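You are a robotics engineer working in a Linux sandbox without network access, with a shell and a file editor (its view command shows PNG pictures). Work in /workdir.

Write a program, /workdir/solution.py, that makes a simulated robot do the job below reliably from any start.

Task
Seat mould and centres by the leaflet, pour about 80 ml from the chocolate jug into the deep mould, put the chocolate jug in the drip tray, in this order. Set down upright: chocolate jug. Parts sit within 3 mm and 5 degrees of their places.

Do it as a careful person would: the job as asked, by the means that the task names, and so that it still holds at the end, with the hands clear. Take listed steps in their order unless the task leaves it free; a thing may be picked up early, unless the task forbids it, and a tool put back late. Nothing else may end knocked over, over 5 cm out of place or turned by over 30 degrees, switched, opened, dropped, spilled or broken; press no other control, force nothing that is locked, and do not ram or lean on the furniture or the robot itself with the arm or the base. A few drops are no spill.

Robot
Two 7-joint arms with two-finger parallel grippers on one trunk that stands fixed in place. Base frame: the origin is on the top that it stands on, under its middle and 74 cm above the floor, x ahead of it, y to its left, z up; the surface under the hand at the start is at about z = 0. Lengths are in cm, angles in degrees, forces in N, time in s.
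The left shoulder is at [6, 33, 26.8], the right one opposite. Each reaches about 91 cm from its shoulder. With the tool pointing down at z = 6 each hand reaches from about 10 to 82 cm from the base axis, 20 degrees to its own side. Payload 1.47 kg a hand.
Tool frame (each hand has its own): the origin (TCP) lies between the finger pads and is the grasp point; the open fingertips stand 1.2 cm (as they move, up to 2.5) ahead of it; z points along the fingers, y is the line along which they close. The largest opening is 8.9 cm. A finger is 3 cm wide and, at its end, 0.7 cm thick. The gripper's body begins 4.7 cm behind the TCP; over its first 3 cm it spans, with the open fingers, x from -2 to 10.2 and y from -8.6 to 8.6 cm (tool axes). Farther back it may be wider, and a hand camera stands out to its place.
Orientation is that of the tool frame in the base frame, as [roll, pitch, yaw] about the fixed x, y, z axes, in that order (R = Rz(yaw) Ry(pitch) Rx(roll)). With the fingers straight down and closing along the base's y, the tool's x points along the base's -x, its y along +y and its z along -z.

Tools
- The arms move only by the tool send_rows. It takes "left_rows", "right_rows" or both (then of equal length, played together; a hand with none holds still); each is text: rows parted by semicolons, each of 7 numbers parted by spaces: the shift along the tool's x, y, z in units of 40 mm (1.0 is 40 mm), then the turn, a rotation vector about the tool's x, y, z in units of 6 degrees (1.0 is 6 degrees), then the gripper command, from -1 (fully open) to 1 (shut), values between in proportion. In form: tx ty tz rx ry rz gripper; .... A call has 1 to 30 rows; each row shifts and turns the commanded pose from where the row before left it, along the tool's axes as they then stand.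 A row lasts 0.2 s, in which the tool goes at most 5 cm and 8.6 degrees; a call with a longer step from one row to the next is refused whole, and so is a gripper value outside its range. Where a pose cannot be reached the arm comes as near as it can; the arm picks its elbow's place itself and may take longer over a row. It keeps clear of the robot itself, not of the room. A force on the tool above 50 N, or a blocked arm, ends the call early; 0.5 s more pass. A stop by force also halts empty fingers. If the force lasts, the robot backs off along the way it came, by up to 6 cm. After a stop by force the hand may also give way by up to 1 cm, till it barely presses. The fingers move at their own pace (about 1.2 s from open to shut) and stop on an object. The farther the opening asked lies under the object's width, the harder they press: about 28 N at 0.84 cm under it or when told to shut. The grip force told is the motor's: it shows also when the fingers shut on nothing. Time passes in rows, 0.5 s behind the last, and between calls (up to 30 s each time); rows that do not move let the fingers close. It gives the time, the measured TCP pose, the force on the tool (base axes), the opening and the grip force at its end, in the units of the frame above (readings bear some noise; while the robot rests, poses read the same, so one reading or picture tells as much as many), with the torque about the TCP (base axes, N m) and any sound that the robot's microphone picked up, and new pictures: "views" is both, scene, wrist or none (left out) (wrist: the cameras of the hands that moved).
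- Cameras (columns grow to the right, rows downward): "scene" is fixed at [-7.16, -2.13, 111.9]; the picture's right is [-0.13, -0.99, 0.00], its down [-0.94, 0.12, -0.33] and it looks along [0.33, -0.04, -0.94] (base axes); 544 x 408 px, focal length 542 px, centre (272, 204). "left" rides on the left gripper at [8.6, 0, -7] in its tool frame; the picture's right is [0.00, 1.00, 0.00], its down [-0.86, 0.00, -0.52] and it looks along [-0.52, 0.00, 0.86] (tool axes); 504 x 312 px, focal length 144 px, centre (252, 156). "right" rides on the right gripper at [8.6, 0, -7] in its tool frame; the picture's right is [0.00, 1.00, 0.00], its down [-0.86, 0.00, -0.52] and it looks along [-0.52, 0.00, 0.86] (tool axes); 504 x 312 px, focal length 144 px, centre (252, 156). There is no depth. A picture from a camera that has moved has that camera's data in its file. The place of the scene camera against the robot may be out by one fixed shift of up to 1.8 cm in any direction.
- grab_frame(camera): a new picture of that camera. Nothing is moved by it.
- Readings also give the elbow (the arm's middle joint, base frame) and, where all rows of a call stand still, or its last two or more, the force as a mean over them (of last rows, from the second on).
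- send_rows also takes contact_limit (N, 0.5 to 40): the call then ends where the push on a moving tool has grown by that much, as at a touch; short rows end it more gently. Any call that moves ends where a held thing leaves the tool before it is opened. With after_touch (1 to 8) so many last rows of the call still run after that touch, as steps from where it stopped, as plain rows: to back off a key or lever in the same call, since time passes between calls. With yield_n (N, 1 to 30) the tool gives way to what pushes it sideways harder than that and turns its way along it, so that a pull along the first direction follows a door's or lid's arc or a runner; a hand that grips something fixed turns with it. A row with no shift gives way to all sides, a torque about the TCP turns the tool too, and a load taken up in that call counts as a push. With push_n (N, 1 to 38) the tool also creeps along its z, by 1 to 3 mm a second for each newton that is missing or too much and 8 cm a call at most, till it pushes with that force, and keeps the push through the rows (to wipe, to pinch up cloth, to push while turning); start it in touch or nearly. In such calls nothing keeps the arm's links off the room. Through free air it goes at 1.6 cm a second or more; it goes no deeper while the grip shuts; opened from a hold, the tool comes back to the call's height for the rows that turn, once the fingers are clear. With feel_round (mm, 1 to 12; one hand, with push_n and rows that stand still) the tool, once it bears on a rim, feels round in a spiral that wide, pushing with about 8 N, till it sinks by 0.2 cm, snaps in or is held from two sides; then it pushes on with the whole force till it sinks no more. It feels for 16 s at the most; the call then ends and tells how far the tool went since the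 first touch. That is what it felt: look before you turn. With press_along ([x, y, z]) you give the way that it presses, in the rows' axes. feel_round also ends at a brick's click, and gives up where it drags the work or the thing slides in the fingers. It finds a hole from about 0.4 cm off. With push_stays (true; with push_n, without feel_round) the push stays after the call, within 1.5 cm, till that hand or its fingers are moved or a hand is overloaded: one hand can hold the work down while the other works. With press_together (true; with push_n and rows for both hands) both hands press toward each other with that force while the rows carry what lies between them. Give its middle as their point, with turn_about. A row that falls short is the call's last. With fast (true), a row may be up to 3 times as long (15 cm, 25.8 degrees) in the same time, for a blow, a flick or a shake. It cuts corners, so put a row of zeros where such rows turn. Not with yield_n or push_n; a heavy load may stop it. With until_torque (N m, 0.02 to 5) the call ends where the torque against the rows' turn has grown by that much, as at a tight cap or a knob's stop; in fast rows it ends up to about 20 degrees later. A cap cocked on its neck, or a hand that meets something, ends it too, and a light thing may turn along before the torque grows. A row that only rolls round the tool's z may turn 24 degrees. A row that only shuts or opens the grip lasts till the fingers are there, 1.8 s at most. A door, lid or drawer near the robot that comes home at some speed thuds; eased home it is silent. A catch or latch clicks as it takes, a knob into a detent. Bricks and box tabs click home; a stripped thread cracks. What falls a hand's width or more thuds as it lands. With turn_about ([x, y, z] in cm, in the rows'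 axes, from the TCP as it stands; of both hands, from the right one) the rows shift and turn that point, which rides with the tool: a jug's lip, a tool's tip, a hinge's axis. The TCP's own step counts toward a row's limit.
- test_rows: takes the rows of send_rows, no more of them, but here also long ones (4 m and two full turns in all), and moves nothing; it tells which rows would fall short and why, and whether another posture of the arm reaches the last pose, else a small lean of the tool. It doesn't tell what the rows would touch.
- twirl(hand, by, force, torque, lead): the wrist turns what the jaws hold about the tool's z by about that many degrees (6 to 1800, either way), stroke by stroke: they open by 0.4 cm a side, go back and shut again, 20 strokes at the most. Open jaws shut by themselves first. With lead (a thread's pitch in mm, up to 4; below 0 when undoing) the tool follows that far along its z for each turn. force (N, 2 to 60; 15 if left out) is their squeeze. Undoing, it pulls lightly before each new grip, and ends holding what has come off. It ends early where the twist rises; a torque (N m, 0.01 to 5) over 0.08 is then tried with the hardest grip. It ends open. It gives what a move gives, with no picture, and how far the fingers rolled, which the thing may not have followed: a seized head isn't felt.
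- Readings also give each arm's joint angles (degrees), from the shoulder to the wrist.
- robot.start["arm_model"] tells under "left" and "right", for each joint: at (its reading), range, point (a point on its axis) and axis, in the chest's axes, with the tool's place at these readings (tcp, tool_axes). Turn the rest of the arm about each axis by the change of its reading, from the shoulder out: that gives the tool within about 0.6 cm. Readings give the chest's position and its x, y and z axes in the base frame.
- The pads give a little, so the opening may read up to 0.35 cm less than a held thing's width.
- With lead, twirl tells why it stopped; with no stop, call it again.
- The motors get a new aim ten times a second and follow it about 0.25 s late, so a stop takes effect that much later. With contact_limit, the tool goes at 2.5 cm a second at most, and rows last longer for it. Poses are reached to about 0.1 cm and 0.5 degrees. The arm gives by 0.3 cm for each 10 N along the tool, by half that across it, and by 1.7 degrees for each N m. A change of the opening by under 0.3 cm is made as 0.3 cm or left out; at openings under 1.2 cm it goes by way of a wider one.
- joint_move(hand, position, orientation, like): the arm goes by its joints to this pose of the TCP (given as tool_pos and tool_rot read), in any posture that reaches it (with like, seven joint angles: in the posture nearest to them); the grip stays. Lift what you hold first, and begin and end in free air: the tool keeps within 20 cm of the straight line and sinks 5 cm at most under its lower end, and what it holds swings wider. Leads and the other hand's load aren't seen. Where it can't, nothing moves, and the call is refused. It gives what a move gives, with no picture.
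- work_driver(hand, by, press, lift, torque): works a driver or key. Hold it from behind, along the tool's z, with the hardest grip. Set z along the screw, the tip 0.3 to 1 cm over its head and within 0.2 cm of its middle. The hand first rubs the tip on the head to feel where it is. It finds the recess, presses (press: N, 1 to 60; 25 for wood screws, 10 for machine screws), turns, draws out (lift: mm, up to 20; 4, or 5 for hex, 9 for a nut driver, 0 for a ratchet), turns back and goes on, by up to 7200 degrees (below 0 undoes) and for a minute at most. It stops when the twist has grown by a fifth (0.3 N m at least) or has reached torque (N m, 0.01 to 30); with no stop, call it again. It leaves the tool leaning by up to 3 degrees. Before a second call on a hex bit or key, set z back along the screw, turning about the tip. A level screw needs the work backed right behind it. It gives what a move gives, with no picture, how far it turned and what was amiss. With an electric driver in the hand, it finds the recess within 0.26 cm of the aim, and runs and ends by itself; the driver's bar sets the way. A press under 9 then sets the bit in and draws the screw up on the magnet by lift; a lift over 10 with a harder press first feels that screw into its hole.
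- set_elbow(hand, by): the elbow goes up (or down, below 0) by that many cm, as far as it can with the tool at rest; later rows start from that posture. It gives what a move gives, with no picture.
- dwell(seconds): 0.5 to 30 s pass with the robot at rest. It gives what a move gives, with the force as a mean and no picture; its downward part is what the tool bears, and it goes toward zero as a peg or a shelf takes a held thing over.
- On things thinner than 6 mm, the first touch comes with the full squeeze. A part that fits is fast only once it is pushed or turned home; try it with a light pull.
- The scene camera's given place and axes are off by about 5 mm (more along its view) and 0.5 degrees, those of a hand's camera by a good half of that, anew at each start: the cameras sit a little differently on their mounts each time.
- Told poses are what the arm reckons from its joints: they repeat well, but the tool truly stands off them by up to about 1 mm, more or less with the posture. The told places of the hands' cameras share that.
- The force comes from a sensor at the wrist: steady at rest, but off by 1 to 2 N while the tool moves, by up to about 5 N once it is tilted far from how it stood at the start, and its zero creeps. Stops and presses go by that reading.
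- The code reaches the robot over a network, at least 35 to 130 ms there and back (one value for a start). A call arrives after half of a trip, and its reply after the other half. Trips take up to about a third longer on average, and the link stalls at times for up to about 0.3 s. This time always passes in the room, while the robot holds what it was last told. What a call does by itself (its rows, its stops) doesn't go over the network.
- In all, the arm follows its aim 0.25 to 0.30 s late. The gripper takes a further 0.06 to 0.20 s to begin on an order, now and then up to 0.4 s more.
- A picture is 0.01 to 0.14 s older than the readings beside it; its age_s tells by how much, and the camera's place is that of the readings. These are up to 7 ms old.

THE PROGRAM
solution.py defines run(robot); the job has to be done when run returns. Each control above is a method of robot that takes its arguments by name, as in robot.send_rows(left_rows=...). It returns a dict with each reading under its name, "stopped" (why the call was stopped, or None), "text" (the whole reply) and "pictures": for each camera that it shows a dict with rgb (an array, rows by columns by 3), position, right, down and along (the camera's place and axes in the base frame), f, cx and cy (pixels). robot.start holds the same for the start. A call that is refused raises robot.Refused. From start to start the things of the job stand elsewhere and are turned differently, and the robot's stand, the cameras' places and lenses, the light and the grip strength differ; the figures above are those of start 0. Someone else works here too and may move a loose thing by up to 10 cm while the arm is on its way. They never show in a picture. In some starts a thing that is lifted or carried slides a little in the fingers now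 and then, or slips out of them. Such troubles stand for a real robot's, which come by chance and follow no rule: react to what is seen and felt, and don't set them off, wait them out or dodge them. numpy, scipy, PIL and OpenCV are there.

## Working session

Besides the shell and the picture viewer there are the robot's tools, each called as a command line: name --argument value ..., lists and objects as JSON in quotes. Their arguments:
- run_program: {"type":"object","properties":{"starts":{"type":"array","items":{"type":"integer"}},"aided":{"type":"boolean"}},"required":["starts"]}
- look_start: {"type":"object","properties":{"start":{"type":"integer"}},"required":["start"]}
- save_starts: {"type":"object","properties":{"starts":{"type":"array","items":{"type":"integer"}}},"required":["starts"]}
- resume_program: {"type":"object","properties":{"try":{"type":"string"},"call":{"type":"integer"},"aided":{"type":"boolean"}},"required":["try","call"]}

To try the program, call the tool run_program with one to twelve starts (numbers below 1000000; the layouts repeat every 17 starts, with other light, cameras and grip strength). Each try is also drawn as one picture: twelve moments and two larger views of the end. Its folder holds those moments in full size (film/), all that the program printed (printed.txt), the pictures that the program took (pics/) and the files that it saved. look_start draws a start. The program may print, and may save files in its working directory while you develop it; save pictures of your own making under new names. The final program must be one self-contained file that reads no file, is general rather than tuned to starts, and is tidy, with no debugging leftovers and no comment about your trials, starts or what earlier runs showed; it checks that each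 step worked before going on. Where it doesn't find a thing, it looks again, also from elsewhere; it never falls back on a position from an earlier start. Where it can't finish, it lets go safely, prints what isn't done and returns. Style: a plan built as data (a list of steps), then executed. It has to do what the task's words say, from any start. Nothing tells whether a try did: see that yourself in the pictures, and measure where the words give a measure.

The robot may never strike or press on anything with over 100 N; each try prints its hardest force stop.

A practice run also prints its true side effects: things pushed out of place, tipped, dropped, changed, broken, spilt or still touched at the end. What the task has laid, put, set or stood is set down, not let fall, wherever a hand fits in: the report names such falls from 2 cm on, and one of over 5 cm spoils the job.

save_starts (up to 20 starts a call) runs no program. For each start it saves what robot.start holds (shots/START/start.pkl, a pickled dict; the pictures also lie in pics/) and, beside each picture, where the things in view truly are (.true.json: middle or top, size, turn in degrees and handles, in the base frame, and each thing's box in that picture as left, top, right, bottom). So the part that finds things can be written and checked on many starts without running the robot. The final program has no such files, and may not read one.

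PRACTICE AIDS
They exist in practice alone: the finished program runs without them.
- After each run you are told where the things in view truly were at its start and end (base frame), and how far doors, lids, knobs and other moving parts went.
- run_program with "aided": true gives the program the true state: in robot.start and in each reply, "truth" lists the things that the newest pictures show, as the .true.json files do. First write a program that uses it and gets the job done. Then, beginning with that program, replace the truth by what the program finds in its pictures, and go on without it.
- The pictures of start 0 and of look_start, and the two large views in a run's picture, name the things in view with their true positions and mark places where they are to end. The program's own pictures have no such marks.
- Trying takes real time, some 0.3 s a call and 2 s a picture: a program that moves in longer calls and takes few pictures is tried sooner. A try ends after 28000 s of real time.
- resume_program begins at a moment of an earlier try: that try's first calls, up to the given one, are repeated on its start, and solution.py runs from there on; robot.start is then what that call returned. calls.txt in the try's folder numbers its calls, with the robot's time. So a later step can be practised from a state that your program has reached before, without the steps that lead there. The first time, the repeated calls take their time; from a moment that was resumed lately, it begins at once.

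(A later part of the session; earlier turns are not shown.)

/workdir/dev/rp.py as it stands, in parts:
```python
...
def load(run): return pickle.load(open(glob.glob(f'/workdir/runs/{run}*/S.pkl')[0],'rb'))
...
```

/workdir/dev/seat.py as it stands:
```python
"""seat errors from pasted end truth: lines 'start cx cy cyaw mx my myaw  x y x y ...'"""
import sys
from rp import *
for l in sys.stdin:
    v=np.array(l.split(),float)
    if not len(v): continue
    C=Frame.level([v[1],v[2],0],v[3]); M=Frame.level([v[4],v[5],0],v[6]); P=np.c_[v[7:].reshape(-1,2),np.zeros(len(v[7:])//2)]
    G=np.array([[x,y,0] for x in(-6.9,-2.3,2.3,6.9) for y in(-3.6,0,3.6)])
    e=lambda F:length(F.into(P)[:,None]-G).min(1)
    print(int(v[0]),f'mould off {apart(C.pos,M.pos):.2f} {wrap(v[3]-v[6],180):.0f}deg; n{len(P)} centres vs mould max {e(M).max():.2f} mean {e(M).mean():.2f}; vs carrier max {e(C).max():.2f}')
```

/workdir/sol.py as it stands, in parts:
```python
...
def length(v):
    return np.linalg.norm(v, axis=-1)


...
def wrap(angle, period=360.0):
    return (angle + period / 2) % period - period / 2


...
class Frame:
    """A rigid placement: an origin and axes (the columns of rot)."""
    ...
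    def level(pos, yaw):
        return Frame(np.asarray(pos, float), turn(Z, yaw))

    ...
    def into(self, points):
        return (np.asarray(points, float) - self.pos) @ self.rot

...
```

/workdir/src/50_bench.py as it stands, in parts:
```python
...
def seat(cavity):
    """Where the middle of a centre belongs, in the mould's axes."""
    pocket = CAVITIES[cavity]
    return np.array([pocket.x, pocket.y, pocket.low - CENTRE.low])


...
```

View /tmp/m.png

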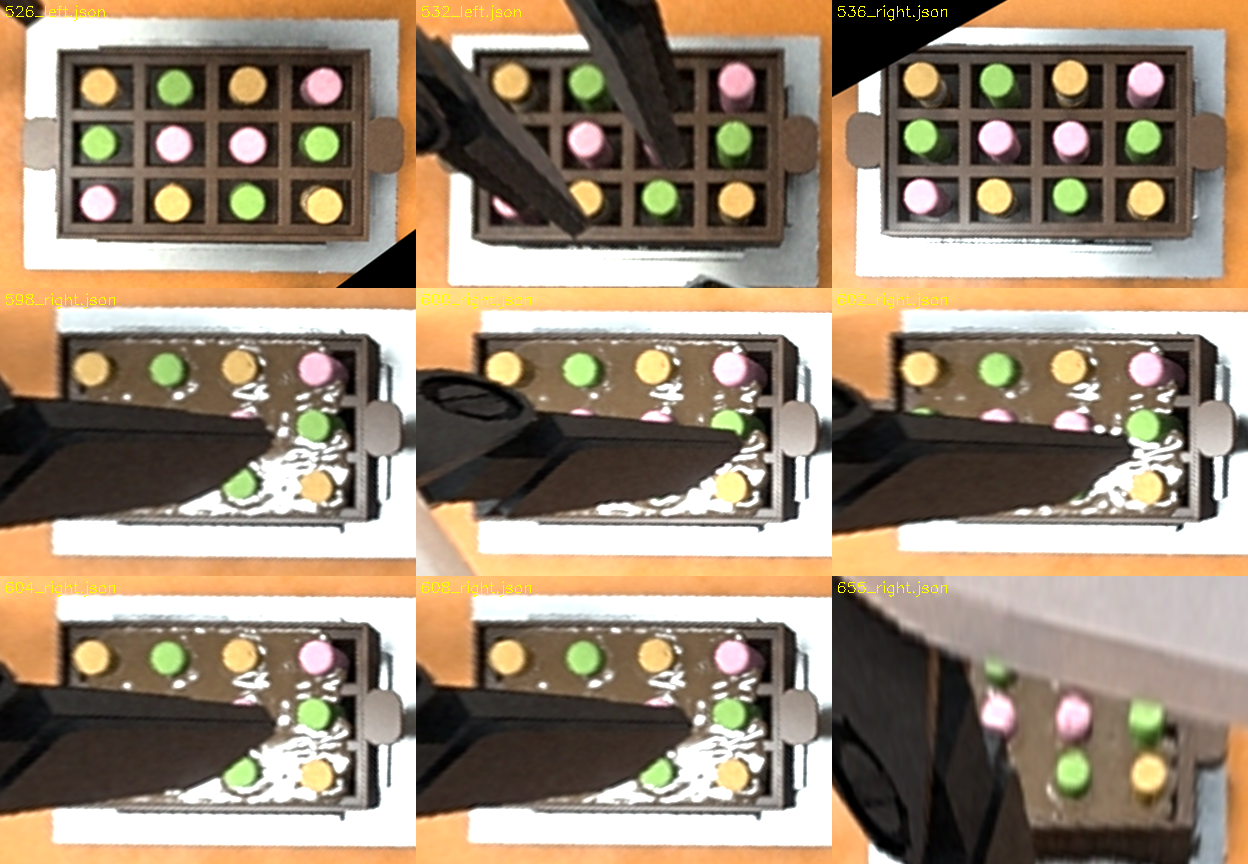

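```bash
cd /workdir && cat src/62_centres.py
```

```text
# ---------------------------------------------------------------- the centres

PINCHES = {"marshmallow": 1.97, "marzipan": 1.93, "biscuit": 1.92}  # openings that hold a centre and leave no dent
RELEASE = 2.7  # an opening that just frees a centre
TIPS = fingertip(2.0)
HELD_STANDING = np.array([0.0, 0.0, TIPS + 0.3])  # held by its top, so that the fingers stay above the dividers
SEAT_TOLERANCE = 0.16


def seat_miss(bench, centre, cavity):
    """How far a centre is from its place; infinite unless it stands."""
    miss = length(bench["mould"].frame.into(centre.frame.pos) - seat(cavity))
    return miss if centre.frame.tilt < 3 else np.inf


def deliveries(bench, centre, cavity):
    """Ways of taking a standing centre straight to its cavity."""
    mould = bench["mould"]
    for arm in bench.arms:
        goals = []
        for turned in (90, 270, 0, 180):
            goal = pose_with(HELD_STANDING, mould.frame.out(seat(cavity)), mould.frame.yaw + turned)
            toil = arm.toil(goal, RELEASE, (centre, mould, bench["carrier"])) + 2.0 * (turned % 180 == 0)
            goals.append((toil, arm.twist(goal), turned))
        for turned in range(0, 360, 15) if min(goals)[0] < np.inf else ():
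            grip = pose_with(HELD_STANDING, centre.frame.pos, mould.frame.yaw + turned)
            onward, seat_turned = min((toil + abs(twist - arm.twist(grip)) / 200, way) for toil, twist, way in goals)
            toil = arm.toil(grip, RELEASE, (centre,))
            yield toil + onward + 0.4 * (arm is not bench.active), arm, grip, seat_turned


def pinch(bench, arm, centre):
    """Closes the fingers on a centre no farther than it takes to hold it."""
    for opening in np.arange(PINCHES[centre.name], 1.66, -0.05):
        arm.grip(opening)
        bench.dwell(0.5)
        if arm.squeeze() > 0.42:
            middle = arm.frame.out(arm.frame.into(centre.frame.pos) * (1, 0, 1))
            centre.frame = replace(centre.frame, pos=middle)
            arm.take(centre)
            return
        arm.grip(RELEASE)
    raise Setback(f"the {centre.name} centre is not between the fingers")


def pick_centre(bench, arm, centre, grip):
    """Grips a centre, looking before and after, and lifts it."""
    wide = OPENINGS[centre.name]
    arm.grip(wide if arm.room(frames_of([grip, grip.raised(1.5)]), wide, (centre,)) > 0.3 else RELEASE)
    arm.go(grip.raised(HOVER), [grip])
    found = bench.refit(centre, [arm.look()])
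    shift = found.frame.pos - centre.frame.pos
    if found.support < 0.5 or length(shift) > 0.5:
        raise Setback(f"the {centre.name} centre is no longer where it was")
    centre.frame = found.frame
    if arm.feel(grip.moved(shift), 3.0):
        raise Setback(f"a finger met something by the {centre.name} centre")
    see_centre_in_hand(bench, arm, centre)
    pinch(bench, arm, centre)
    lift(arm)


def see_centre_in_hand(bench, arm, centre):
    """Checks that a centre is between the fingers where it is thought to be, and returns the view."""
    view = arm.look()
    found = bench.refit(centre, [view])
    if found.support < 0.25 or abs((found.frame.pos - centre.frame.pos) @ arm.frame.rot[:, 0]) > 0.35:
        raise Setback(f"the {centre.name} centre is not where it should be between the fingers")
    return view


def deliver(bench, centre, cavity, arm, grip, turned):
    """Sets a standing centre into its cavity and measures where it stands there."""
    mould = bench["mould"]

    def goal():
        return pose_with(arm.hold.pos, mould.frame.out(seat(cavity)), mould.frame.yaw + turned)

    pick_centre(bench, arm, centre, grip)
    bring(arm, goal())
    check_mould(bench, see_centre_in_hand(bench, arm, centre))
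    if arm.feel(goal().raised(0.35), 3.0, 1.2):
        raise Setback(f"the {centre.name} centre met something above its cavity")
    arm.settle(goal().raised(0.35))
    lower(arm, goal(), 3.0)
    arm.let_go(RELEASE)
    arm.rise(HOVER, GENTLE)
    view = arm.look()
    check_mould(bench, view)
    centre.frame = Frame.level(at_height(centre.frame.pos, mould.frame.out(seat(cavity))[2]), 0)
    found = bench.refit(centre, [view])
    if found.support < 0.55:
        raise Setback(f"the {centre.name} centre does not stand in its cavity")
    centre.frame = found.frame


def check_mould(bench, view):
    bench.mould_in_doubt = True
    bench.check_place("mould", view, reaches=(4, 2))
    bench.mould_in_doubt = False


def restaging_grips(centre):
    """Grips (cost, pose, pitch) after which a centre, set down at that pitch, stands or else lies as before."""
    axis, lean = centre.frame.rot[:, 2], centre.frame.tilt

    def grip(heading, pitch, depth, slide=0.0):
        return pose_with((slide, 0, TIPS - depth), centre.frame.pos, heading, pitch)

    if lean < 60:
        for heading in range(0, 360, 15) if lean < 3 else (bearing(axis), bearing(axis) + 180):
            righting = np.degrees(np.arctan2(axis @ toward(heading), axis[2]))
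            for pitch, depth in itertools.product((0, -12, 12, -24, 24, 36), (0.2, -0.3)):
                yield abs(pitch) / 30 - depth, grip(heading, pitch, depth), np.clip(pitch + righting, -20, 60)
    if lean >= 60:
        for heading in (bearing(axis), bearing(axis) + 180):
            rise = wrap(np.degrees(np.arctan2(axis[2], axis @ toward(heading))), 180)
            for pitch, depth in ((-10, 0.55), (-10, 0.35), (0, 0.55)):
                upright = pitch + 90 - rise
                if upright < 92:
                    yield upright / 90 - depth, grip(heading, pitch, depth, -0.6), min(upright, 66)
    if lean >= 3:
        for turned, pitch, depth in itertools.product(range(0, 360, 90), (0, -15, 15), (0.5, 0.0, -0.35)):
            if turned % 180 or depth > 0 or lean < 60:
                yield 5 + abs(pitch) / 20 - depth, grip(bearing(axis) + turned, pitch, depth), pitch


def restage(bench, centre):
    """Moves a centre that cannot be delivered as it is to a free place, and stands it up if the grip allows."""
    ways = [(cost + arm.toil(grip, RELEASE, (centre,)), arm, grip, pitch)
            for cost, grip, pitch in restaging_grips(centre) for arm in bench.arms]
    for _ in range(12):
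        way = bench.choose(ways)
        if not way:
            break
        arm, grip, pitch = way
        hold = grip.frame.inverse() @ centre.frame
        goals = resting_poses(bench, arm, centre, hold, pitch, 4.5, (0, 25, -25))
        if goals:
            pick_centre(bench, arm, centre, grip)
            set_down(arm, handiest(bench, arm, goals))
            return
        ways = [way for way in ways if way[1] is not arm or way[3] != pitch]
    raise Setback(f"the {centre.name} centre cannot be gripped where it is")


def seat_centre(bench, kind, cavity):
    if bench.mould_in_doubt:
        refind_mould(bench)
    centre = bench.loose_centre(kind)
    bench.study(centre)
    for _ in range(6):
        way = centre.frame.tilt < 3 and bench.choose(deliveries(bench, centre, cavity))
        if way:
            deliver(bench, centre, cavity, *way)
        else:
            restage(bench, centre)
            bench.study(centre)
        if seat_miss(bench, centre, cavity) < SEAT_TOLERANCE:
            bench.seated[cavity] = centre
            return
    raise Setback(f"the {kind} centre does not come to stand in its place")


def refind_mould(bench):
    """Finds the mould anew, with the centres that are in it."""
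    mould = bench["mould"]
    view = bench.locate("mould")
    if not (mould_is_seated(bench, view) or mould_is_seated(bench, bench.locate("carrier", 26))):
        seat_mould(bench)
    for cavity, centre in bench.seated.items():
        centre.frame = Frame.level(mould.frame.out(seat(cavity)), 0)
    bench.mould_in_doubt = False


def check_centres(bench):
    """Looks at the filled mould from two sides and seats again any centre that has left its place."""
    refind_mould(bench)
    mould = bench["mould"]
    views = [bench.observe(mould.frame.pos + 2 * Z, 18, mould.frame.yaw + turned, 25) for turned in (90, 270)]
    if not bench.measure(mould, views):
        raise Setback("the mould cannot be made out")
    astray = []
    for cavity, kind in bench.recipe:
        centre = bench.seated.get(cavity)
        found = centre and bench.refit(centre, views)
        if found and found.support > 0.5:
            centre.frame = found.frame
        if not found or found.support <= 0.5 or seat_miss(bench, centre, cavity) > SEAT_TOLERANCE + 0.07:
            astray.append((cavity, kind))
    for cavity, kind in astray:
        bench.seated.pop(cavity, None)
        seat_centre(bench, kind, cavity)
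    if astray:
        raise Setback("some centres had to be seated again")
```

```bash
cd /workdir && ./py - <<'E'
from rp import *
import re
G=np.array([[x,y,0] for x in(-6.9,-2.3,2.3,6.9) for y in(-3.6,0,3.6)])
rows=[]
for r in sorted(glob.glob('runs/04[5-9]_*/S.pkl')):
    if '047' in r or '046' in r: continue
    S=pickle.load(open(r,'rb'))
    for s in S[::-1]:
        T=s['truth'] or []
        c=[t for t in T if 'centre' in t['name'] and abs(t['centre'][2]-1.9)<.06]
        m=[t for t in T if t['name']=='deep mould']; k=[t for t in T if 'carrier' in t['name']]
        if len(c)==12 and m and k:
            M=Frame.level(m[0]['centre'],m[0]['yaw']); P=np.array([t['centre'] for t in c]); L=M.into(P); L[:,2]=0
            i=length(L[:,None]-G).argmin(1); E=L-G[i]; W=E@M.rot.T
            rows.append((G[i],E,W,[t['name'] for t in c]))
            mine=[(p,q) for n,p,q in s['things'] if n=='mould'][0]
            print(r[5:18],'mould-carrier',M.rot.T@(np.array(m[0]['centre'])-k[0]['centre'])*[1,1,0],wrap(m[0]['yaw']-k[0]['yaw'],180),'max',length(E).max().round(2),'mean',E.mean(0)[:2],'base',W.mean(0)[:2],'sd',E.std(0)[:2],'rot',np.degrees((G[i][:,0]*E[:,1]-G[i][:,1]*E[:,0]).sum()/(G[i]**2).sum()).round(2))
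            break
g=np.vstack([r[0] for r in rows]);E=np.vstack([r[1] for r in rows]);W=np.vstack([r[2] for r in rows]); N=np.concatenate([r[3] for r in rows])
print('scale',(g[:,0]@E[:,0])/(g[:,0]@g[:,0]),(g[:,1]@E[:,1])/(g[:,1]@g[:,1]),'base mean',W.mean(0),'sd',E.std(0))
for n in set(N): print(n,E[N==n].std(0),length(E[N==n]).max())
print(np.percentile(length(E),[50,90,99,100]))
print(m[0])
E
grep -h "seat_miss" runs/04[589]_*/log.txt | awk '$3<0.6{print $3}' | sort -n | awk '{a[NR]=$1} END{print NR,a[int(NR*.5)],a[int(NR*.75)],a[int(NR*.9)],a[int(NR*.97)],a[NR]}'
```

```text
045_start343/ mould-carrier [0. 0. 0.] 0.0 max 0.2 mean [-0.03 -0.04] base [-0.04  0.02] sd [0.09 0.06] rot 0.23
045_start344/ mould-carrier [0.1  0.03 0.  ] 0.0 max 0.17 mean [-0.01  0.03] base [0.03 0.  ] sd [0.08 0.06] rot 0.03
045_start345/ mould-carrier [0.07 0.12 0.  ] 0.0 max 0.16 mean [ 0.   -0.01] base [-0.   -0.01] sd [0.07 0.06] rot 0.17
045_start346/ mould-carrier [0.1  0.03 0.  ] 1.0 max 0.2 mean [-0.04 -0.06] base [-0.06 -0.05] sd [0.05 0.09] rot -0.11
045_start350/ mould-carrier [-0.09  0.11  0.  ] 0.0 max 0.14 mean [-0.03 -0.03] base [-0.03  0.03] sd [0.06 0.05] rot 0.1
045_start356/ mould-carrier [0. 0. 0.] 0.0 max 0.24 mean [-0.   -0.07] base [-0.   -0.07] sd [0.06 0.09] rot 0.5
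048_start348/ mould-carrier [-0.04  0.09  0.  ] -1.0 max 0.17 mean [0.02 0.01] base [ 0.   -0.02] sd [0.09 0.07] rot 0.48
048_start351/ mould-carrier [0. 0. 0.] 0.0 max 0.19 mean [-0.03 -0.04] base [-0.03 -0.03] sd [0.07 0.04] rot 0.28
048_start352/ mould-carrier [0. 0. 0.] 0.0 max 0.18 mean [-0.01  0.03] base [-0.01  0.03] sd [0.06 0.06] rot -0.05
048_start353/ mould-carrier [0. 0. 0.] 0.0 max 0.17 mean [0.02 0.04] base [ 0.04 -0.02] sd [0.08 0.04] rot 0.25
048_start357/ mould-carrier [0. 0. 0.] 0.0 max 0.17 mean [ 0.03 -0.02] base [ 0.03 -0.02] sd [0.08 0.05] rot -0.08
048_start362/ mould-carrier [0.1  0.03 0.  ] 0.0 max 0.21 mean [-0.05  0.04] base [-0.04  0.05] sd [0.06 0.06] rot -0.26
048_start365/ mould-carrier [0. 0. 0.] -1.0 max 0.15 mean [ 0.05 -0.01] base [-0.02 -0.04] sd [0.07 0.06] rot 0.34
049_start5001 mould-carrier [0. 0. 0.] 0.0 max 0.2 mean [-0.09  0.02] base [0.02 0.09] sd [0.05 0.06] rot -0.02
049_start5002 mould-carrier [-0.03  0.1   0.  ] 0.0 max 0.15 mean [ 0.   -0.06] base [-0.06  0.02] sd [0.04 0.05] rot 0.13
049_start5003 mould-carrier [-0.03  0.1   0.  ] 0.0 max 0.2 mean [-0.03 -0.01] base [-0.03  0.  ] sd [0.1  0.05] rot 0.08
049_start5004 mould-carrier [0. 0. 0.] 1.0 max 0.17 mean [ 0.   -0.03] base [-0.01 -0.03] sd [0.08 0.08] rot -0.33
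049_start5005 mould-carrier [-0.1   0.03  0.  ] 0.0 max 0.2 mean [-0.03  0.09] base [0.08 0.05] sd [0.06 0.07] rot 0.46
049_start5006 mould-carrier [0. 0. 0.] 0.0 max 0.17 mean [-0.05  0.07] base [0.08 0.02] sd [0.05 0.08] rot -0.5
049_start5007 mould-carrier [0. 0. 0.] 0.0 max 0.2 mean [-0.02 -0.06] base [-0.03 -0.05] sd [0.06 0.08] rot -0.59
049_start5008 mould-carrier [0. 0. 0.] 0.0 max 0.18 mean [-0.05  0.04] base [0.03 0.05] sd [0.04 0.05] rot 0.25
049_start5009 mould-carrier [ 0.01 -0.1   0.  ] 0.0 max 0.17 mean [0.04 0.03] base [0.04 0.03] sd [0.06 0.04] rot 0.24
049_start5010 mould-carrier [0.  0.1 0. ] 0.0 max 0.23 mean [ 0.12 -0.  ] base [ 0.12 -0.  ] sd [0.06 0.08] rot -0.52
scale -0.006723054152397048 -0.0035707348227498933 base mean [0.01 0.   0.  ] sd [0.08 0.08 0.  ]
biscuit centre [0.08 0.07 0.  ] 0.22557121675313446
marshmallow centre [0.08 0.07 0.  ] 0.23737745969805343
marzipan centre [0.08 0.08 0.  ] 0.20454881438437628
[0.1  0.17 0.21 0.24]
{'name': 'deep mould', 'centre': [35.7, 7.9, 1.5], 'size': [23.8, 12.0, 1.9], 'yaw': 2.0, 'tilt': 0, 'foot_top_z': [0.5, 2.4]}
570 0.08 0.11 0.14 0.17 0.22
```

```bash
cd /workdir && cp solution.py final_050.py
./build.sh dev/log.py && cat src/50_bench.py
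```

```text
# ---------------------------------------------------------------- what is on the table

OVERLOOKS = ((48, 33, 0, 10), (46, 12, -15, -12), (62, 14, -10, 30))  # x, y, heading and pitch of the left hand
PLATES = {"carrier", "board", "tray"}
SEATED = Frame.level(CARRIER.high * Z, 0)  # the mould, in the carrier's axes


def seat(cavity):
    """Where the middle of a centre belongs, in the mould's axes."""
    pocket = CAVITIES[cavity]
    return np.array([pocket.x, pocket.y, pocket.low - CENTRE.low])


class Bench(Rig):
    """The robot with all that it has found and done."""

    def __init__(self, robot):
        super().__init__(robot)
        self.recipe, self.views = [], []
        self.seated, self.doubts, self.mould_in_doubt = {}, Counter(), False
        self.first_fill = None

    def __getitem__(self, name):
        return next(thing for thing in self.things if thing.name == name)

    @property
    def centres(self):
        return [thing for thing in self.things if thing.name in LOOKS]

    def screens(self, thing):
        """The things that may hide part of a thing."""
        return [other for other in self.things if other is not thing and other.name in ("mould", "jug", *LOOKS)
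                and other.distance(thing.frame.pos) < thing.radius + 5]

    def floor(self, points):
        """The height of what a centre would stand on."""
        heights = np.zeros(points.shape[:-1])
        for name, part in (("board", BOARD), ("carrier", CARRIER), ("mould", replace(MOULD, high=CAVITY.high))):
            frame = self[name].frame
            heights = np.where(flat_distance([part], frame.into(points)) < 0, frame.pos[2] + part.high, heights)
        in_cavity = flat_distance(CAVITIES.values(), self["mould"].frame.into(points)) < 0
        return heights - in_cavity * (CAVITY.high - CAVITY.low)

    def free_places(self, near, clearance, but=None):
        """Places on the bare table with so much room round them, the nearest first."""
        points = grid(range(18, 80, 3), range(-60, 61, 3), [0.0])
        points = points[np.minimum(self.inland(points) - 2, self.gaps(points + 0.5 * Z, (TABLE, but))) > clearance]
        return points[length(points - at_height(near, 0)).argsort()]

    # Looking for things

    def overview(self):
        views = []
        for arm in self.arms:
            for x, y, heading, pitch in OVERLOOKS:
                side = arm.model.side
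                with suppress(Blocked):
                    arm.go(Pose(np.array([x, side * y, arm.home.pos[2]]), side * heading, pitch))
                    views.append(arm.look())
        return views

    def lookouts(self, distance, near):
        """Views of one part of the table after another."""
        points = grid(range(14, 100, 22), range(-55, 56, 22), [0.0])
        points = points[self.table.distance(points) < 1]
        for point in points[length(points - near).argsort()]:
            with suppress(Blocked):
                yield self.observe(point, distance)

    def spot(self, name, chart):
        """The level frame at which a chart shows a thing on the table, or None; a plate is not where another is."""
        sign, allowed = SIGNS[name], self.table.distance(chart.points) < 0.01
        for thing in self.things:
            if name in PLATES and thing.name in PLATES - {name}:
                allowed &= thing.distance(chart.points) > 0.01
        frame, score = chart.match(chart.layer(sign.looks, sign.height), sign.stencil, sign.reach, sign.yaws, allowed)
        return frame if score > sign.least else None

    def find(self, name, views):
        """Where on the table a thing is; while some views do not show it, more are taken from elsewhere."""
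        views, lookouts = list(views), self.lookouts(42, self.table.frame.pos)
        while True:
            frame = self.spot(name, Chart(views[-8:]))
            if frame:
                return frame
            views.append(next(lookouts, None))
            if views[-1] is None:
                raise Setback(f"the {name} is nowhere to be seen")

    def measure(self, thing, views, ways=LEVEL, reaches=(6, 3, 2)):
        """Corrects a thing's frame from some views and returns whether they bear it out."""
        squashed = thing.name == "mould" and any(arm.held is thing for arm in self.arms)
        shape = SHAPES["held mould" if squashed else thing.name]
        found = best_of(fit(shape, thing.frame, views, ways, some, self.screens(thing)) for some in (reaches, (3, 2)))
        if found.support < LEAST_SUPPORT[thing.name] or found.count < 30:
            return False
        thing.frame = found.frame
        return True

    def check_place(self, name, view, ways=LEVEL, leeway=0.6, reaches=(6, 3, 2)):
        """Measures a thing again, which has to be about where it was."""
        thing = self[name]
        before = thing.frame
        if not self.measure(thing, [view], ways, reaches) or apart(thing.frame.pos, before.pos) > leeway:
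            thing.frame = before
            raise Setback(f"the {name} is not where it was")

    def locate(self, name, distance=22.0):
        """Looks at a thing from above, wherever it has got to, measures it and returns the view."""
        thing = self[name]
        for farther in (0, 0, 12, None, 0):
            if farther is None:
                self.move(thing, self.find(name, self.overview()))
                continue
            aim = at_height(thing.frame.pos, SIGNS[name].height)
            view = self.observe(aim, distance + farther)
            frame = self.spot(name, Chart.around([view], aim, 28, 0.4))
            if frame:
                self.move(thing, frame)
                ways = FREE if name == "mould" else LEVEL
                if apart(frame.pos, aim) < 4 and self.measure(thing, [view], ways, (8, 5, 3, 2)):
                    if name == "jug":
                        self.orient_jug(view)
                    return view
        raise Setback(f"the {name} cannot be made out")

    def orient_jug(self, view):
        """Measures the jug anew, on the table or in the tray, with its spout wherever that fits best."""
        jug = self["jug"]
        place = at_height(jug.frame.pos, TRAY_FLOOR * (self["tray"].distance(jug.frame.pos) < 0.5))
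        place = fit(SHAPES["jug"], Frame.level(place, jug.frame.yaw), [view], SHIFTS[:2], (4, 2)).frame.pos
        jug.frame = best_of(fit(SHAPES["jug"], Frame.level(place, yaw), [view], LEVEL, (3, 2))
                            for yaw in range(0, 360, 12)).frame

    @staticmethod
    def move(thing, frame):
        """Notes a rough new place; all but the jug look the same when turned half round."""
        yaw = thing.frame.yaw + wrap(frame.yaw - thing.frame.yaw, 360 if thing.name == "jug" else 180)
        thing.frame = Frame.level(at_height(frame.pos, thing.frame.pos[2]), yaw)

    # Keeping count of the centres

    def notice_centres(self, chart):
        """Adds the centres that a chart newly shows, forgets loose ones that it lacks, and returns its blobs."""
        chart.views = [view.without(self["leaflet"]) for view in chart.views]
        allowed = self.table.distance(chart.points) < 0.01
        for thing in self.things + self.fixtures:
            if thing.name not in (*LOOKS, *PLATES, "mould"):
                allowed &= thing.distance(chart.points + 2 * Z) > (3.0 if thing.name == "jug" else 0.6)
        blobs = list(chart.centres(allowed))
        unseen = chart.points[np.isnan(chart.layer(green, 2.0))]
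        for centre in self.centres:
            place = at_height(centre.frame.pos, 0)
            in_view = (length(place - chart.points.mean((0, 1))) < 0.3 * chart.step * len(chart.points)
                       and length(unseen - place).min(initial=9) > 1.5)
            there = any(kind == centre.name and apart(blob, place) < 2.0 for kind, blob in blobs)
            if in_view and not there and centre not in self.seated.values():
                self.things.remove(centre)
        for kind, blob in blobs:
            if all(apart(blob, centre.frame.pos) > 2.2 + 0.6 * (kind == centre.name) for centre in self.centres):
                self.things.append(Thing(kind, Frame.level(at_height(blob, self.floor(blob) + 1), 0), (CENTRE,)))
        return blobs

    def loose_centre(self, kind):
        """The unseated centre of a kind that is nearest to the mould; if none is known, the table is searched."""
        mould = self["mould"].frame.pos
        lookouts = self.lookouts(26, mould)
        while True:
            loose = [centre for centre in self.centres
                     if centre.name == kind and centre not in self.seated.values() and self.doubts[centre] < 2]
            if loose:
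                return min(loose, key=lambda centre: (self.doubts[centre], apart(centre.frame.pos, mould)))
            view = next(lookouts, None)
            if view is None:
                self.doubts.clear()
                raise Setback(f"no {kind} centre is left to be seen")
            self.notice_centres(Chart.around([view], view.frame.pos, 20, 0.3))

    def refit(self, centre, views):
        """Fits a centre again at the height and in the attitude that it is thought to have."""
        shape = SHAPES["standing centre" if centre.frame.tilt < 3 else "centre"]
        return fit(shape, centre.frame, views, sliding(centre.frame), (4, 2.5, 2), self.screens(centre))

    def study(self, centre):
        """Finds out exactly where and how a centre stands or lies, and returns the views that show it."""
        blobs = []
        with suppress(Blocked):
            view = self.observe(centre.frame.pos, 17)
            blobs = [blob for kind, blob in self.notice_centres(Chart.around([view], centre.frame.pos, 14, 0.25))
                     if kind == centre.name and apart(blob, centre.frame.pos) < 2.0]
        if not blobs:
            self.things = [thing for thing in self.things if thing is not centre]
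            raise Setback(f"the {centre.name} centre is not to be seen where it was")
        blob = min(blobs, key=lambda blob: apart(blob, centre.frame.pos))
        centre.frame = Frame.level(at_height(blob, self.floor(blob) + 1), 0)
        standing = self.refit(centre, [view])
        reach = 0.9 if self["mould"].distance(blob) < 2 else 2.0
        floors = self.floor(standing.frame.pos + reach * toward(np.arange(0, 360, 30)))
        lying = best_of(fit(SHAPES["centre"], frame, [view], ROLLING, (3, 2)) for frame in lying_at(centre.frame.pos))
        if standing.support > max(0.7, lying.support + 0.1) and np.ptp(floors) < 0.1:
            centre.frame = standing.frame
            return [view]

        views = [view]
        for turned in (0, 90):
            along = bearing(lying.frame.rot[:, 2]) + turned
            heading = self.active.azimuth(blob) + wrap(along - self.active.azimuth(blob), 180)
            with suppress(Blocked):
                views.append(self.observe(centre.frame.pos, 16, heading, 45))
        best = best_of(fit(SHAPES["centre"], frame, views, ROUND, (4, 3, 2, 2), self.screens(centre))
                       for frame in (standing.frame, *lying_at(lying.frame.pos)))
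        if best.support < 0.55:
            self.doubts[centre] += 1
            raise Setback(f"the {centre.name} centre cannot be made out")
        place, axis = best.frame.pos, best.frame.rot[:, 2] * np.sign(best.frame.rot[2, 2])
        lean, rest = np.degrees(np.arccos(axis[2])), self.floor(place) + 1
        if abs(place[2] - rest) < 0.4 and lean < 10:
            centre.frame = Frame.level(at_height(place, rest), 0)
            centre.frame = self.refit(centre, views).frame
        elif abs(place[2] - rest) < 0.4 and lean > 78:
            centre.frame = leaning(at_height(place, rest), bearing(axis), 90)
        else:
            centre.frame = leaning(place, bearing(axis), lean)
        return views


def leaning(place, heading, lean):
    return Frame(place, turn(Z, heading) @ turn(Y, lean))


def lying_at(place):
    return [leaning(place, heading, 90) for heading in range(0, 180, 30)]


def survey(bench):
    """Finds the table, a wall by it and everything on it."""
    views = [arm.look() for arm in bench.arms]
    for arm in bench.arms:
        arm.go_home()
    views += bench.overview()
    for camera in (arm.camera for arm in bench.arms):
        camera.table = max((view.table_colour() for view in views if view.camera is camera), key=strength)
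    chart = Chart(views)
    bench.table = chart.table()
    shoulders = np.array([arm.model.shoulder for arm in bench.arms])
    walls = [wall for wall in chart.walls(bench.table) if wall.distance(shoulders).min() > 11]
    bench.fixtures = [thing for thing in bench.fixtures if thing.name != "wall"] + walls
    bench.things = []
    for name in SIGNS:
        bench.things.append(Thing(name, bench.find(name, views), PARTS[name]))
    bench["leaflet"].frame @= SHEET_LEAN
    mould = bench["mould"]
    bench.things.append(Thing("rest", mould.frame, (MOULD_REST,)))
    mould.frame @= Frame.level(MOULD_REST.high * Z, 0)
    bench.notice_centres(Chart(views, step=0.4))
    bench.views = views


def calibrate_camera(bench, arm):
    """Learns how a camera sits on its hand by looking at the carrier from three sides."""
    carrier, board = bench["carrier"], bench["board"]
    views = [bench.observe(carrier.frame.pos, distance, arm.azimuth(carrier.frame.pos) + twist, pitch, [arm])
             for twist, distance, pitch in ((-90, 25, 10), (0, 21, 25), (90, 25, 10))]
    bench.move(carrier, bench.find("carrier", views))
    found = calibrate(SHAPES["carrier"], carrier.frame, views)
    if found.support < 0.85:
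        arm.camera.error = np.zeros(6)
        carrier.frame, board.frame = board.frame, carrier.frame
        raise Setback("the carrier's outline does not fit; it may have been mixed up with the board")
    carrier.frame = found.frame
    bench.views += views


def study_leaflet(bench):
    sheet, views = bench["leaflet"].frame, []
    bench.measure(bench["board"], bench.views)
    for aim, distance, turned in (((6, 17, 0), 30, 0), ((8, 21, 0), 24, 20), ((0, 10, 0), 26, -20)):
        views.append(bench.observe(sheet.out(aim), distance, sheet.yaw + 90 + turned, 55))
        for some in (views[-1:], views):
            with suppress(Setback):
                bench.recipe = read_leaflet(some, sheet)
                return
    bench["leaflet"].frame = bench.find("leaflet", bench.overview()) @ SHEET_LEAN
    raise Setback("the leaflet cannot be read")
```

run_program --starts '[5014,5017]' --aided true

```text
start 5014: the program ran to its end; ended at 939 s after 594 calls; force stops 0; side effects: none; picture: runs/051_start5014/film.png
truly, at the start (base frame, cm): steel carrier middle [28.1, -4.0, 0.7], turned 4.0 degrees; deep mould middle [41.4, -31.9, 3.0], turned -86.0 degrees; marshmallow centre middle [26.3, 43.4, 1.0], turned -171.0 degrees; biscuit centre middle [30.5, 38.3, 1.8], turned -83.0 degrees; marzipan centre middle [36.8, 44.7, 1.0], turned -168.0 degrees; biscuit centre middle [31.1, 33.1, 1.8], turned -83.0 degrees; marzipan centre middle [44.7, 25.9, 1.0], turned 6.0 degrees; marshmallow centre middle [23.1, 29.4, 1.8], turned -100.0 degrees; marshmallow centre middle [28.5, 24.8, 1.8], turned 109.0 degrees; marzipan centre middle [49.5, 24.8, 1.0], turned -153.0 degrees; biscuit centre middle [31.7, 27.9, 1.8], turned -83.0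 degrees; marzipan centre middle [40.5, 8.8, 1.0], turned 99.0 degrees; biscuit centre middle [44.4, 3.1, 1.0], turned -147.0 degrees; marshmallow centre middle [33.4, 10.0, 1.0], turned -96.0 degrees; chocolate jug middle [21.5, -23.4, 4.3], turned 59.0 degrees; drip tray top [23.5, -38.7, 0.4], turned -61.0 degrees
truly, at the end (base frame, cm): steel carrier middle [28.1, -4.0, 0.7], turned 4.0 degrees; deep mould middle [28.0, -3.9, 1.5], turned 4.0 degrees; marshmallow centre middle [34.5, 0.1, 1.9], turned 14.0 degrees; biscuit centre middle [20.9, -0.8, 1.9], turned -159.0 degrees; marzipan centre middle [25.4, -0.6, 1.9], turned 7.0 degrees; biscuit centre middle [30.0, -0.2, 1.9], turned -98.0 degrees; marzipan centre middle [34.7, -3.5, 1.9], turned -38.0 degrees; marshmallow centre middle [25.7, -4.2, 1.9], turned -114.0 degrees; marshmallow centre middle [30.3, -3.8, 1.9], turned 78.0 degrees; marzipan centre middle [21.1, -4.4, 1.9], turned 146.0 degrees; biscuit centre middle [26.0, -7.7, 1.9], turned -98.0 degrees; marzipan centre middle [30.5, -7.4, 1.9], turned 69.0 degrees; biscuit centre middle [35.1, -6.9, 1.9], turned -147.0 degrees; marshmallow centre middle [21.4, -8.1, 1.9], turned -126.0 degrees; chocolate jug middle [23.8, -37.9, 4.7], turned 74.0 degrees; drip tray top [23.5, -38.7, 0.4], turned -61.0 degrees
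seat a biscuit centre in row 1, place 1: the biscuit centre is not to be seen where it was
seat a biscuit centre in row 1, place 3: the biscuit centre is not to be seen where it was
seat a biscuit centre in row 1, place 3: the biscuit centre is not to be seen where it was
seat a biscuit centre in row 1, place 3: the biscuit centre is not to be seen where it was
seat a biscuit centre in row 1, place 3: the biscuit centre is not to be seen where it was
seat a biscuit centre in row 1, place 3: the biscuit centre is not to be seen where it was
seat a biscuit centre in row 1, place 3: the biscuit centre is not to be seen where it was
seat a biscuit centre in row 1, place 3: the biscuit centre is not to be seen where it was
seat a biscuit centre in row 1, place 3: the biscuit centre is not to be seen where it was
seat a biscuit centre in row 1, place 3: the biscuit centre is not to be seen where it was
seat a biscuit centre in row 3, place 2: the biscuit centre cannot be made out
seat a biscuit centre in row 3, place 2: the biscuit centre is not to be seen where it was
seat a biscuit centre in row 3, place 2: the biscuit centre is not to be seen where it was
seat a biscuit centre in row 3, place 4: the biscuit centre is not to be seen where it was
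pour 80 ml into the mould: the jug has slid in the hand
About 84 of 95 ml are poured.
All done.
real 1523 cpu 114 pics 186

start 5017: the program ran to its end; ended at 856 s after 527 calls; force stops 0; side effects: none; picture: runs/051_start5017/film.png
truly, at the start (base frame, cm): steel carrier middle [27.9, 4.9, 0.7], turned 144.0 degrees; deep mould middle [50.8, -27.2, 3.0], turned -107.0 degrees; marshmallow centre middle [29.1, 44.5, 1.0], turned 80.0 degrees; biscuit centre middle [40.3, 42.3, 1.8], turned -88.0 degrees; marzipan centre middle [48.3, 45.6, 1.8], turned 91.0 degrees; biscuit centre middle [40.5, 37.1, 1.8], turned -88.0 degrees; marzipan centre middle [54.3, 42.8, 1.0], turned 17.0 degrees; marshmallow centre middle [29.6, 35.8, 1.0], turned 91.0 degrees; marshmallow centre middle [34.6, 30.2, 1.8], turned 37.0 degrees; marzipan centre middle [51.7, 30.6, 1.0], turned -95.0 degrees; biscuit centre middle [40.7, 31.9, 1.8], turned -88.0 degrees; marzipan centre middle [50.8, 9.7, 1.0], turned -22.0 degrees; biscuit centre middle [43.1, 24.6, 1.8], turned 170.0 degrees; marshmallow centre middle [35.2, 24.2, 1.8], turned -171.0 degrees; chocolate jug middle [21.4, -17.0, 4.3], turned 179.0 degrees; drip tray top [29.9, -35.8, 0.4], turned -54.0 degrees
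truly, at the end (base frame, cm): steel carrier middle [27.9, 4.9, 0.7], turned 144.0 degrees; deep mould middle [28.0, 4.8, 1.5], turned -35.0 degrees; marshmallow centre middle [35.6, 3.6, 1.9], turned -41.0 degrees; biscuit centre middle [24.4, 11.7, 1.9], turned -163.0 degrees; marzipan centre middle [22.4, 8.8, 1.9], turned 16.0 degrees; biscuit centre middle [32.0, 6.4, 1.9], turned -149.0 degrees; marzipan centre middle [28.2, 9.0, 1.9], turned -44.0 degrees; marshmallow centre middle [26.2, 6.0, 1.9], turned -15.0 degrees; marshmallow centre middle [29.9, 3.4, 1.9], turned 23.0 degrees; marzipan centre middle [33.4, 0.8, 1.9], turned -167.0 degrees; biscuit centre middle [24.0, 3.2, 1.9], turned -149.0 degrees; marzipan centre middle [27.7, 0.5, 1.9], turned -51.0 degrees; biscuit centre middle [31.4, -2.1, 1.9], turned 124.0 degrees; marshmallow centre middle [20.4, 5.8, 1.9], turned -173.0 degrees; chocolate jug middle [30.3, -35.2, 4.7], turned 50.0 degrees; drip tray top [29.9, -35.8, 0.4], turned -54.0 degrees
About 83 of 97 ml are poured.
All done.
real 1281 cpu 89 pics 163
```

```bash
cd /workdir && grep -n "STEP seat a bis\|SETBACK\|studied biscuit\|look .*study\|lookouts" runs/051_start5014/log.txt | cut -c1-160 | sed -n 1,90p; cat src/32_finding.py
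```

```text
38:  56.4   #33 look 14 observe<study_leaflet<carry_out
72:  95.0   #55 look 21 observe<study<_studyw
105: 128.9   #77 look 26 observe<study<_studyw
109: 133.0   #80 look 27 observe<study<_studyw
113: 139.2   #84 look 28 observe<study<_studyw
148: 175.0   #108 look 33 observe<study<_studyw
151: 177.0   #110 look 34 observe<study<_studyw
155: 182.0   #114 look 35 observe<study<_studyw
191: 217.5   #139 look 40 observe<study<_studyw
196: 224.5   #143 look 41 observe<study<_studyw
199: 229.2   #146 look 42 observe<study<_studyw
222: 267.4   #164 look 45 observe<study<_studyw
251: 295.8 STEP seat a biscuit centre in row 1, place 1 (call 181)
254: 299.8   #184 look 50 observe<study<_studyw
255: 299.8 SETBACK the biscuit centre is not to be seen where it was
258: 303.0   #187 look 51 observe<study<_studyw
260: 303.0     studied biscuit [44.38  3.03  1.  ] tilt 0 axis 0 true [44.4  3.1  1. ] y-147.0 t0 d[-0.02 -0.07] 27
287: 329.0 STEP seat a biscuit centre in row 1, place 3 (call 205)
291: 333.4   #209 look 56 observe<study<_studyw
292: 333.4 SETBACK the biscuit centre is not to be seen where it was
294: 335.4   #211 look 57 observe<study<_studyw
295: 335.4 SETBACK the biscuit centre is not to be seen where it was
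297: 337.4   #213 look 58 observe<study<_studyw
298: 337.4 SETBACK the biscuit centre is not to be seen where it was
300: 339.0   #215 look 59 observe<study<_studyw
301: 339.0 SETBACK the biscuit centre is not to be seen where it was
303: 340.6   #217 look 60 observe<study<_studyw
304: 340.6 SETBACK the biscuit centre is not to be seen where it was
306: 341.9   #219 look 61 observe<study<_studyw
307: 341.9 SETBACK the biscuit centre is not to be seen where it was
309: 343.4   #221 look 62 observe<study<_studyw
310: 343.4 SETBACK the biscuit centre is not to be seen where it was
312: 345.9   #223 look 63 observe<study<_studyw
313: 345.9 SETBACK the biscuit centre is not to be seen where it was
318: 354.4   #228 look 64 observe<study<_studyw
319: 354.4 SETBACK the biscuit centre is not to be seen where it was
323: 362.5   #232 look 65 observe<study<_studyw
325: 362.5     studied biscuit [31.78 27.88  1.8 ] tilt 0 axis 0 true [31.7 27.9  1.8] y-83.0 t0 d[ 0.08 -0.02] 21
352: 390.8 STEP seat a biscuit centre in row 3, place 2 (call 250)
354: 392.9   #252 look 70 observe<study<_studyw
357: 396.2   #254 look 71 observe<study<_studyw
360: 402.5   #257 look 72 observe<study<_studyw
361: 402.5 SETBACK the biscuit centre cannot be made out
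364: 407.2   #260 look 73 observe<study<_studyw
365: 407.2 SETBACK the biscuit centre is not to be seen where it was
370: 422.7   #265 look 74 observe<study<_studyw
371: 422.7 SETBACK the biscuit centre is not to be seen where it was
375: 430.8   #269 look 75 observe<study<_studyw
377: 430.8     studied biscuit [31.08 33.12  1.8 ] tilt 0 axis 0 true [31.1 33.1  1.8] y-83.0 t0 d[-0.02  0.02] 19
403: 466.0 STEP seat a biscuit centre in row 3, place 4 (call 286)
407: 473.1   #290 look 80 observe<study<_studyw
408: 473.1 SETBACK the biscuit centre is not to be seen where it was
412: 480.0   #294 look 81 observe<study<_studyw
414: 480.0     studied biscuit [30.5  38.28  1.8 ] tilt 0 axis 0 true [30.5 38.3  1.8] y-83.0 t0 d[ 0.   -0.02] 18
445: 512.7   #316 look 86 observe<study<_studyw
475: 540.4   #335 look 91 observe<study<_studyw
508: 572.4   #357 look 96 observe<study<_studyw
540: 603.2   #378 look 101 observe<study<_studyw
545: 611.0   #382 look 102 observe<study<_studyw
549: 616.5   #386 look 103 observe<study<_studyw
575: 659.5   #407 look 106 observe<study<_studyw
690: 747.8 SETBACK the jug has slid in the hand
# ---------------------------------------------------------------- finding things

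WHITE_HUE = np.array([-0.46, -0.70])


def ramp(value, zero, one):
    return np.clip((value - zero) / (one - zero), 0, 1)


def paleness(colours):
    """0 for the table's hue and 1 for white, whatever the shade."""
    logs = np.log(np.maximum(colours, 0.02))
    return (logs[..., :2] - logs[..., 1:]) @ WHITE_HUE / (WHITE_HUE @ WHITE_HUE)


def tint(colours):
    """0 for the table, for white and for any blend of the two; above that toward green, below toward pink."""
    return 1 - colours @ (0.735, 0.0, 0.265) / colours[..., 1]


def not_table(colours):
    return ramp(paleness(colours), 0.25, 0.55)


def pale(colours):
    return ramp(paleness(colours), 0.4, 0.7) * ramp(colours[..., 1], 0.45, 0.75)


def dark(colours):
    return np.maximum(ramp(paleness(colours), 0.12, 0.3) * ramp(colours[..., 1], 0.8, 0.55),
                      ramp(colours[..., 1], 0.4, 0.25))


def pale_or_dark(colours):
    return np.maximum(pale(colours), dark(colours))


def pink(colours):
    colours = smoothed(colours)
    return ramp(tint(colours), -0.07, -0.14) * ramp(paleness(colours), 0.3, 0.5) * ramp(colours[..., 0], 0.25, 0.4)


def green(colours):
    colours = smoothed(colours)
    return ramp(tint(colours), 0.14, 0.22) * ramp(colours[..., 1], 0.25, 0.4)


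def tan(colours):
    colours = smoothed(colours)
    return (np.interp(tint(colours), [0.015, 0.05, 0.14, 0.2], [0, 1, 1, 0]) * ramp(colours[..., 1], 0.35, 0.55)
            * np.interp(paleness(colours), [0.1, 0.25, 0.65, 0.85], [0, 1, 1, 0]))


def smoothed(image):
    return cv2.GaussianBlur(image, (0, 0), 0.7)


LOOKS = {"marzipan": green, "marshmallow": pink, "biscuit": tan}


class Chart:
    """A plan view of a rectangle of the table, or of another plane, made from pictures."""

    def __init__(self, views, low=(-12, -72), high=(108, 72), step=0.5, plane=ORIGIN):
        self.views, self.step, self.plane = views, step, plane
        self.points = np.stack(np.meshgrid(*(np.arange(a, b, step) for a, b in zip(low, high)), [0.0],
                                           indexing="ij"), -1)[:, :, 0]

    @staticmethod
    def around(views, point, reach, step):
        return Chart(views, point[:2] - reach, point[:2] + reach, step)

    def layer(self, looks, height):
        """How well the plane at a height has some looks: the median over the views, nan where none shows it."""
        layers = []
        for view in self.views:
            pixels = view.project(self.plane.out(self.points + height * Z)).astype(np.float32)
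            image = np.where(view.unhidden, view.filtered(looks), np.nan).astype(np.float32)
            layers.append(cv2.remap(image, pixels, None, cv2.INTER_LINEAR, borderValue=np.nan))
        ordered = np.sort(layers, 0)
        count = np.isfinite(ordered).sum(0)[None]
        return sum(np.take_along_axis(ordered, i, 0)[0] for i in (np.maximum(count - 1, 0) // 2, count // 2)) / 2

    def table(self):
        """The table, as far as the chart goes."""
        plain = cv2.erode((self.layer(not_table, 0.0) < 0.3).astype(np.uint8), np.ones((5, 5), np.uint8))
        patches = cv2.findContours(plain, cv2.RETR_EXTERNAL, cv2.CHAIN_APPROX_SIMPLE)[0]
        largest = max(map(cv2.contourArea, patches))
        columns, rows = np.concatenate([p for p in patches if cv2.contourArea(p) > largest / 4])[:, 0].T
        middle, size, yaw = cv2.minAreaRect(self.points[rows, columns, :2].astype(np.float32))
        return Thing("table", Frame.level([*middle, 0], yaw), (Prism(*np.add(size, 4 * self.step), -1.0, 0.0),))

    def walls(self, table):
        """A wall behind each edge of the table beyond which something lighter than the dark floor shows."""
        layer, top = self.layer(lambda colours: colours[..., 0], 0.0), table.parts[0]
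        for side, half in enumerate([top.long / 2, top.wide / 2] * 2):
            wall = Thing("wall", table.frame @ Frame.level((half + 1.2) * toward(90 * side), 90 * side), (WALL,))
            out, along, _ = np.moveaxis(wall.frame.into(self.points), -1, 0)
            strip = layer[(out > 1) & (out < 10) & (abs(along) < 35) & np.isfinite(layer)]
            if len(strip) > 200 and np.median(strip) > 0.52 and toward(wall.frame.yaw)[0] > -0.5:
                yield wall

    def match(self, layer, stencil, reach, yaws, allowed=True):
        """The level frame at which a stencil (weights over points in its own axes) fits a layer best, and how well."""
        span = np.arange(-round(reach / self.step), round(reach / self.step) + 1) * self.step
        points = grid(span, span, [0.0]).reshape(len(span), len(span), 3)
        filled = np.nan_to_num(layer, nan=0.4).astype(np.float32)
        best = -np.inf, None
        for yaw in yaws:
            scores = cv2.filter2D(filled, -1, stencil(points @ turn(Z, yaw)), borderType=cv2.BORDER_REPLICATE)
            scores = np.where(allowed, scores, -np.inf)
            spot = np.unravel_index(scores.argmax(), scores.shape)
            if scores[spot] > best[0]:
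                best = scores[spot], Frame.level(self.points[spot], yaw)
        return best[1], best[0]

    def centres(self, allowed=True, height=2.0):
        """The kind and the place of every blob that could be a centre, the clearest of each kind first."""
        free = np.broadcast_to(allowed, self.points.shape[:2])
        for kind, looks in LOOKS.items():
            layer = np.nan_to_num(self.layer(looks, height)).astype(np.float32)
            peaks = cv2.GaussianBlur(layer, (0, 0), 0.7 / self.step)
            while (peaks * free).max() > 0.35:
                place = self.points.reshape(-1, 3)[(peaks * free).argmax()]
                reach = length(self.points - place)
                if layer[(reach > 2.0) & (reach < 3.0)].mean() < 0.35:
                    yield kind, np.average(self.points, (0, 1), layer * (reach < 1.7)) + height * Z
                free = free & (reach > 2.1 + 0.8 * (layer > 0.3))


def share(mask):
    return mask / max(mask.sum(), 1)


def flat_distance(parts, points):
    return np.min([replace(part, low=-99.0, high=99.0).distance(points) for part in parts], 0)


def patch_stencil(*parts, rim=1.5):
    """Counts a shape, above all its edge, for and the ring round it against."""
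    def stencil(points):
        gap = flat_distance(parts, points)
        inside = (share(gap < -0.2) + share((gap < -0.2) & (gap > -rim))) / 2
        return inside - share((gap > 0.3) & (gap < rim + 0.3))
    return stencil


def leaflet_stencil(points):
    """The foot of the sheet: something behind a line as long as it, bare table before it and at both ends."""
    u, v = abs(points[..., 0]) - SHEET.long / 2, points[..., 1]
    behind = (v > 0.2) & (v < 3.0)
    ends = share(behind & (u > 1.0) & (u < 4.0))
    return share(behind & (u < 0)) - 0.6 * share((u < 0) & (v < -0.2) & (v > -2.0)) - 0.4 * ends


@dataclass(frozen=True)
class Sign:
    """How a thing shows from above."""

    looks: object
    height: float
    stencil: object
    reach: float
    yaws: range
    least: float = 0.55


SIGNS = {
    "leaflet": Sign(not_table, 0.0, leaflet_stencil, 26, range(0, 360, 2), 0.7),
    "carrier": Sign(pale_or_dark, 0.5, patch_stencil(CARRIER), 18, range(0, 180, 3)),
    "board": Sign(pale, 0.8, patch_stencil(BOARD), 17, range(0, 180, 3)),
    "tray": Sign(pale, 1.0, patch_stencil(TRAY), 11, range(0, 180, 4)),
    "mould": Sign(dark, 3.0, patch_stencil(MOULD, MOULD_TABS), 15, range(0, 180, 3), 0.45),
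    "jug": Sign(dark, 7.8, patch_stencil(JUG, JUG_HANDLE, rim=1.0), 8, range(0, 360, 8), 0.3),
}


def brightness(colours):
    return np.log(colours[..., 0] + colours[..., 1] + 0.1)


def redness(colours):
    return np.log((colours[..., 0] + 0.02) / (colours[..., 1] + 0.02))


def yellowness(colours):
    return np.log((colours[..., 1] + 0.02) / (colours[..., 2] + 0.02))


PRINTED_HUES = {"marshmallow": -13, "biscuit": 59, "marzipan": 110}  # bearings of (redness, yellowness) from white


def read_leaflet(views, sheet):
    """The cavities with the kind of centre for each, in the order of the leaflet's steps."""
    chart = Chart(views, (-SHEET.long / 2 - 3, 0), (SHEET.long / 2 + 3, SHEET.wide), 0.12, sheet)
    marks = [replace(cylinder(0.4, 0, 0), x=cavity.x * DRAWING_SCALE, y=cavity.y * DRAWING_SCALE)
             for cavity in CAVITIES.values()]

    def dots(points):
        gap = flat_distance(marks, points)
        return share(gap < 0) - share((gap > 0.4) & (gap < 0.7))

    drawing, contrast = chart.match(chart.layer(brightness, 0.0), dots, 6.5, range(-6, 7, 2))
    if contrast < 0.3:
        raise Setback("the leaflet's drawing does not show")
    colours = np.stack([chart.layer(cue, 0.0) for cue in (redness, yellowness)], -1)
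    colours = np.nan_to_num(colours - np.nanmedian(colours, (0, 1))).astype(np.float32)

    def kind_at(place, size, leeway):
        near = length(drawing.into(chart.points) - (*place, 0)) < leeway
        colour = max(cv2.GaussianBlur(colours, (0, 0), size / 3 / chart.step)[near], key=length, default=np.zeros(2))
        for kind, hue in PRINTED_HUES.items():
            if length(colour) > 0.15 and abs(wrap(bearing(colour) - hue)) < 24:
                return kind
        raise Setback("the leaflet cannot be read from here")

    pattern = {cavity: kind_at((mark.x, mark.y), 0.7, 0.15) for cavity, mark in zip(CAVITIES, marks)}
    order = [kind_at(place, 1.6, 1.2) for place in STEP_ICONS]
    if set(order) != set(pattern.values()):
        raise Setback("the leaflet's steps do not match its drawing")
    return sorted(pattern.items(), key=lambda item: order.index(item[1]))
```

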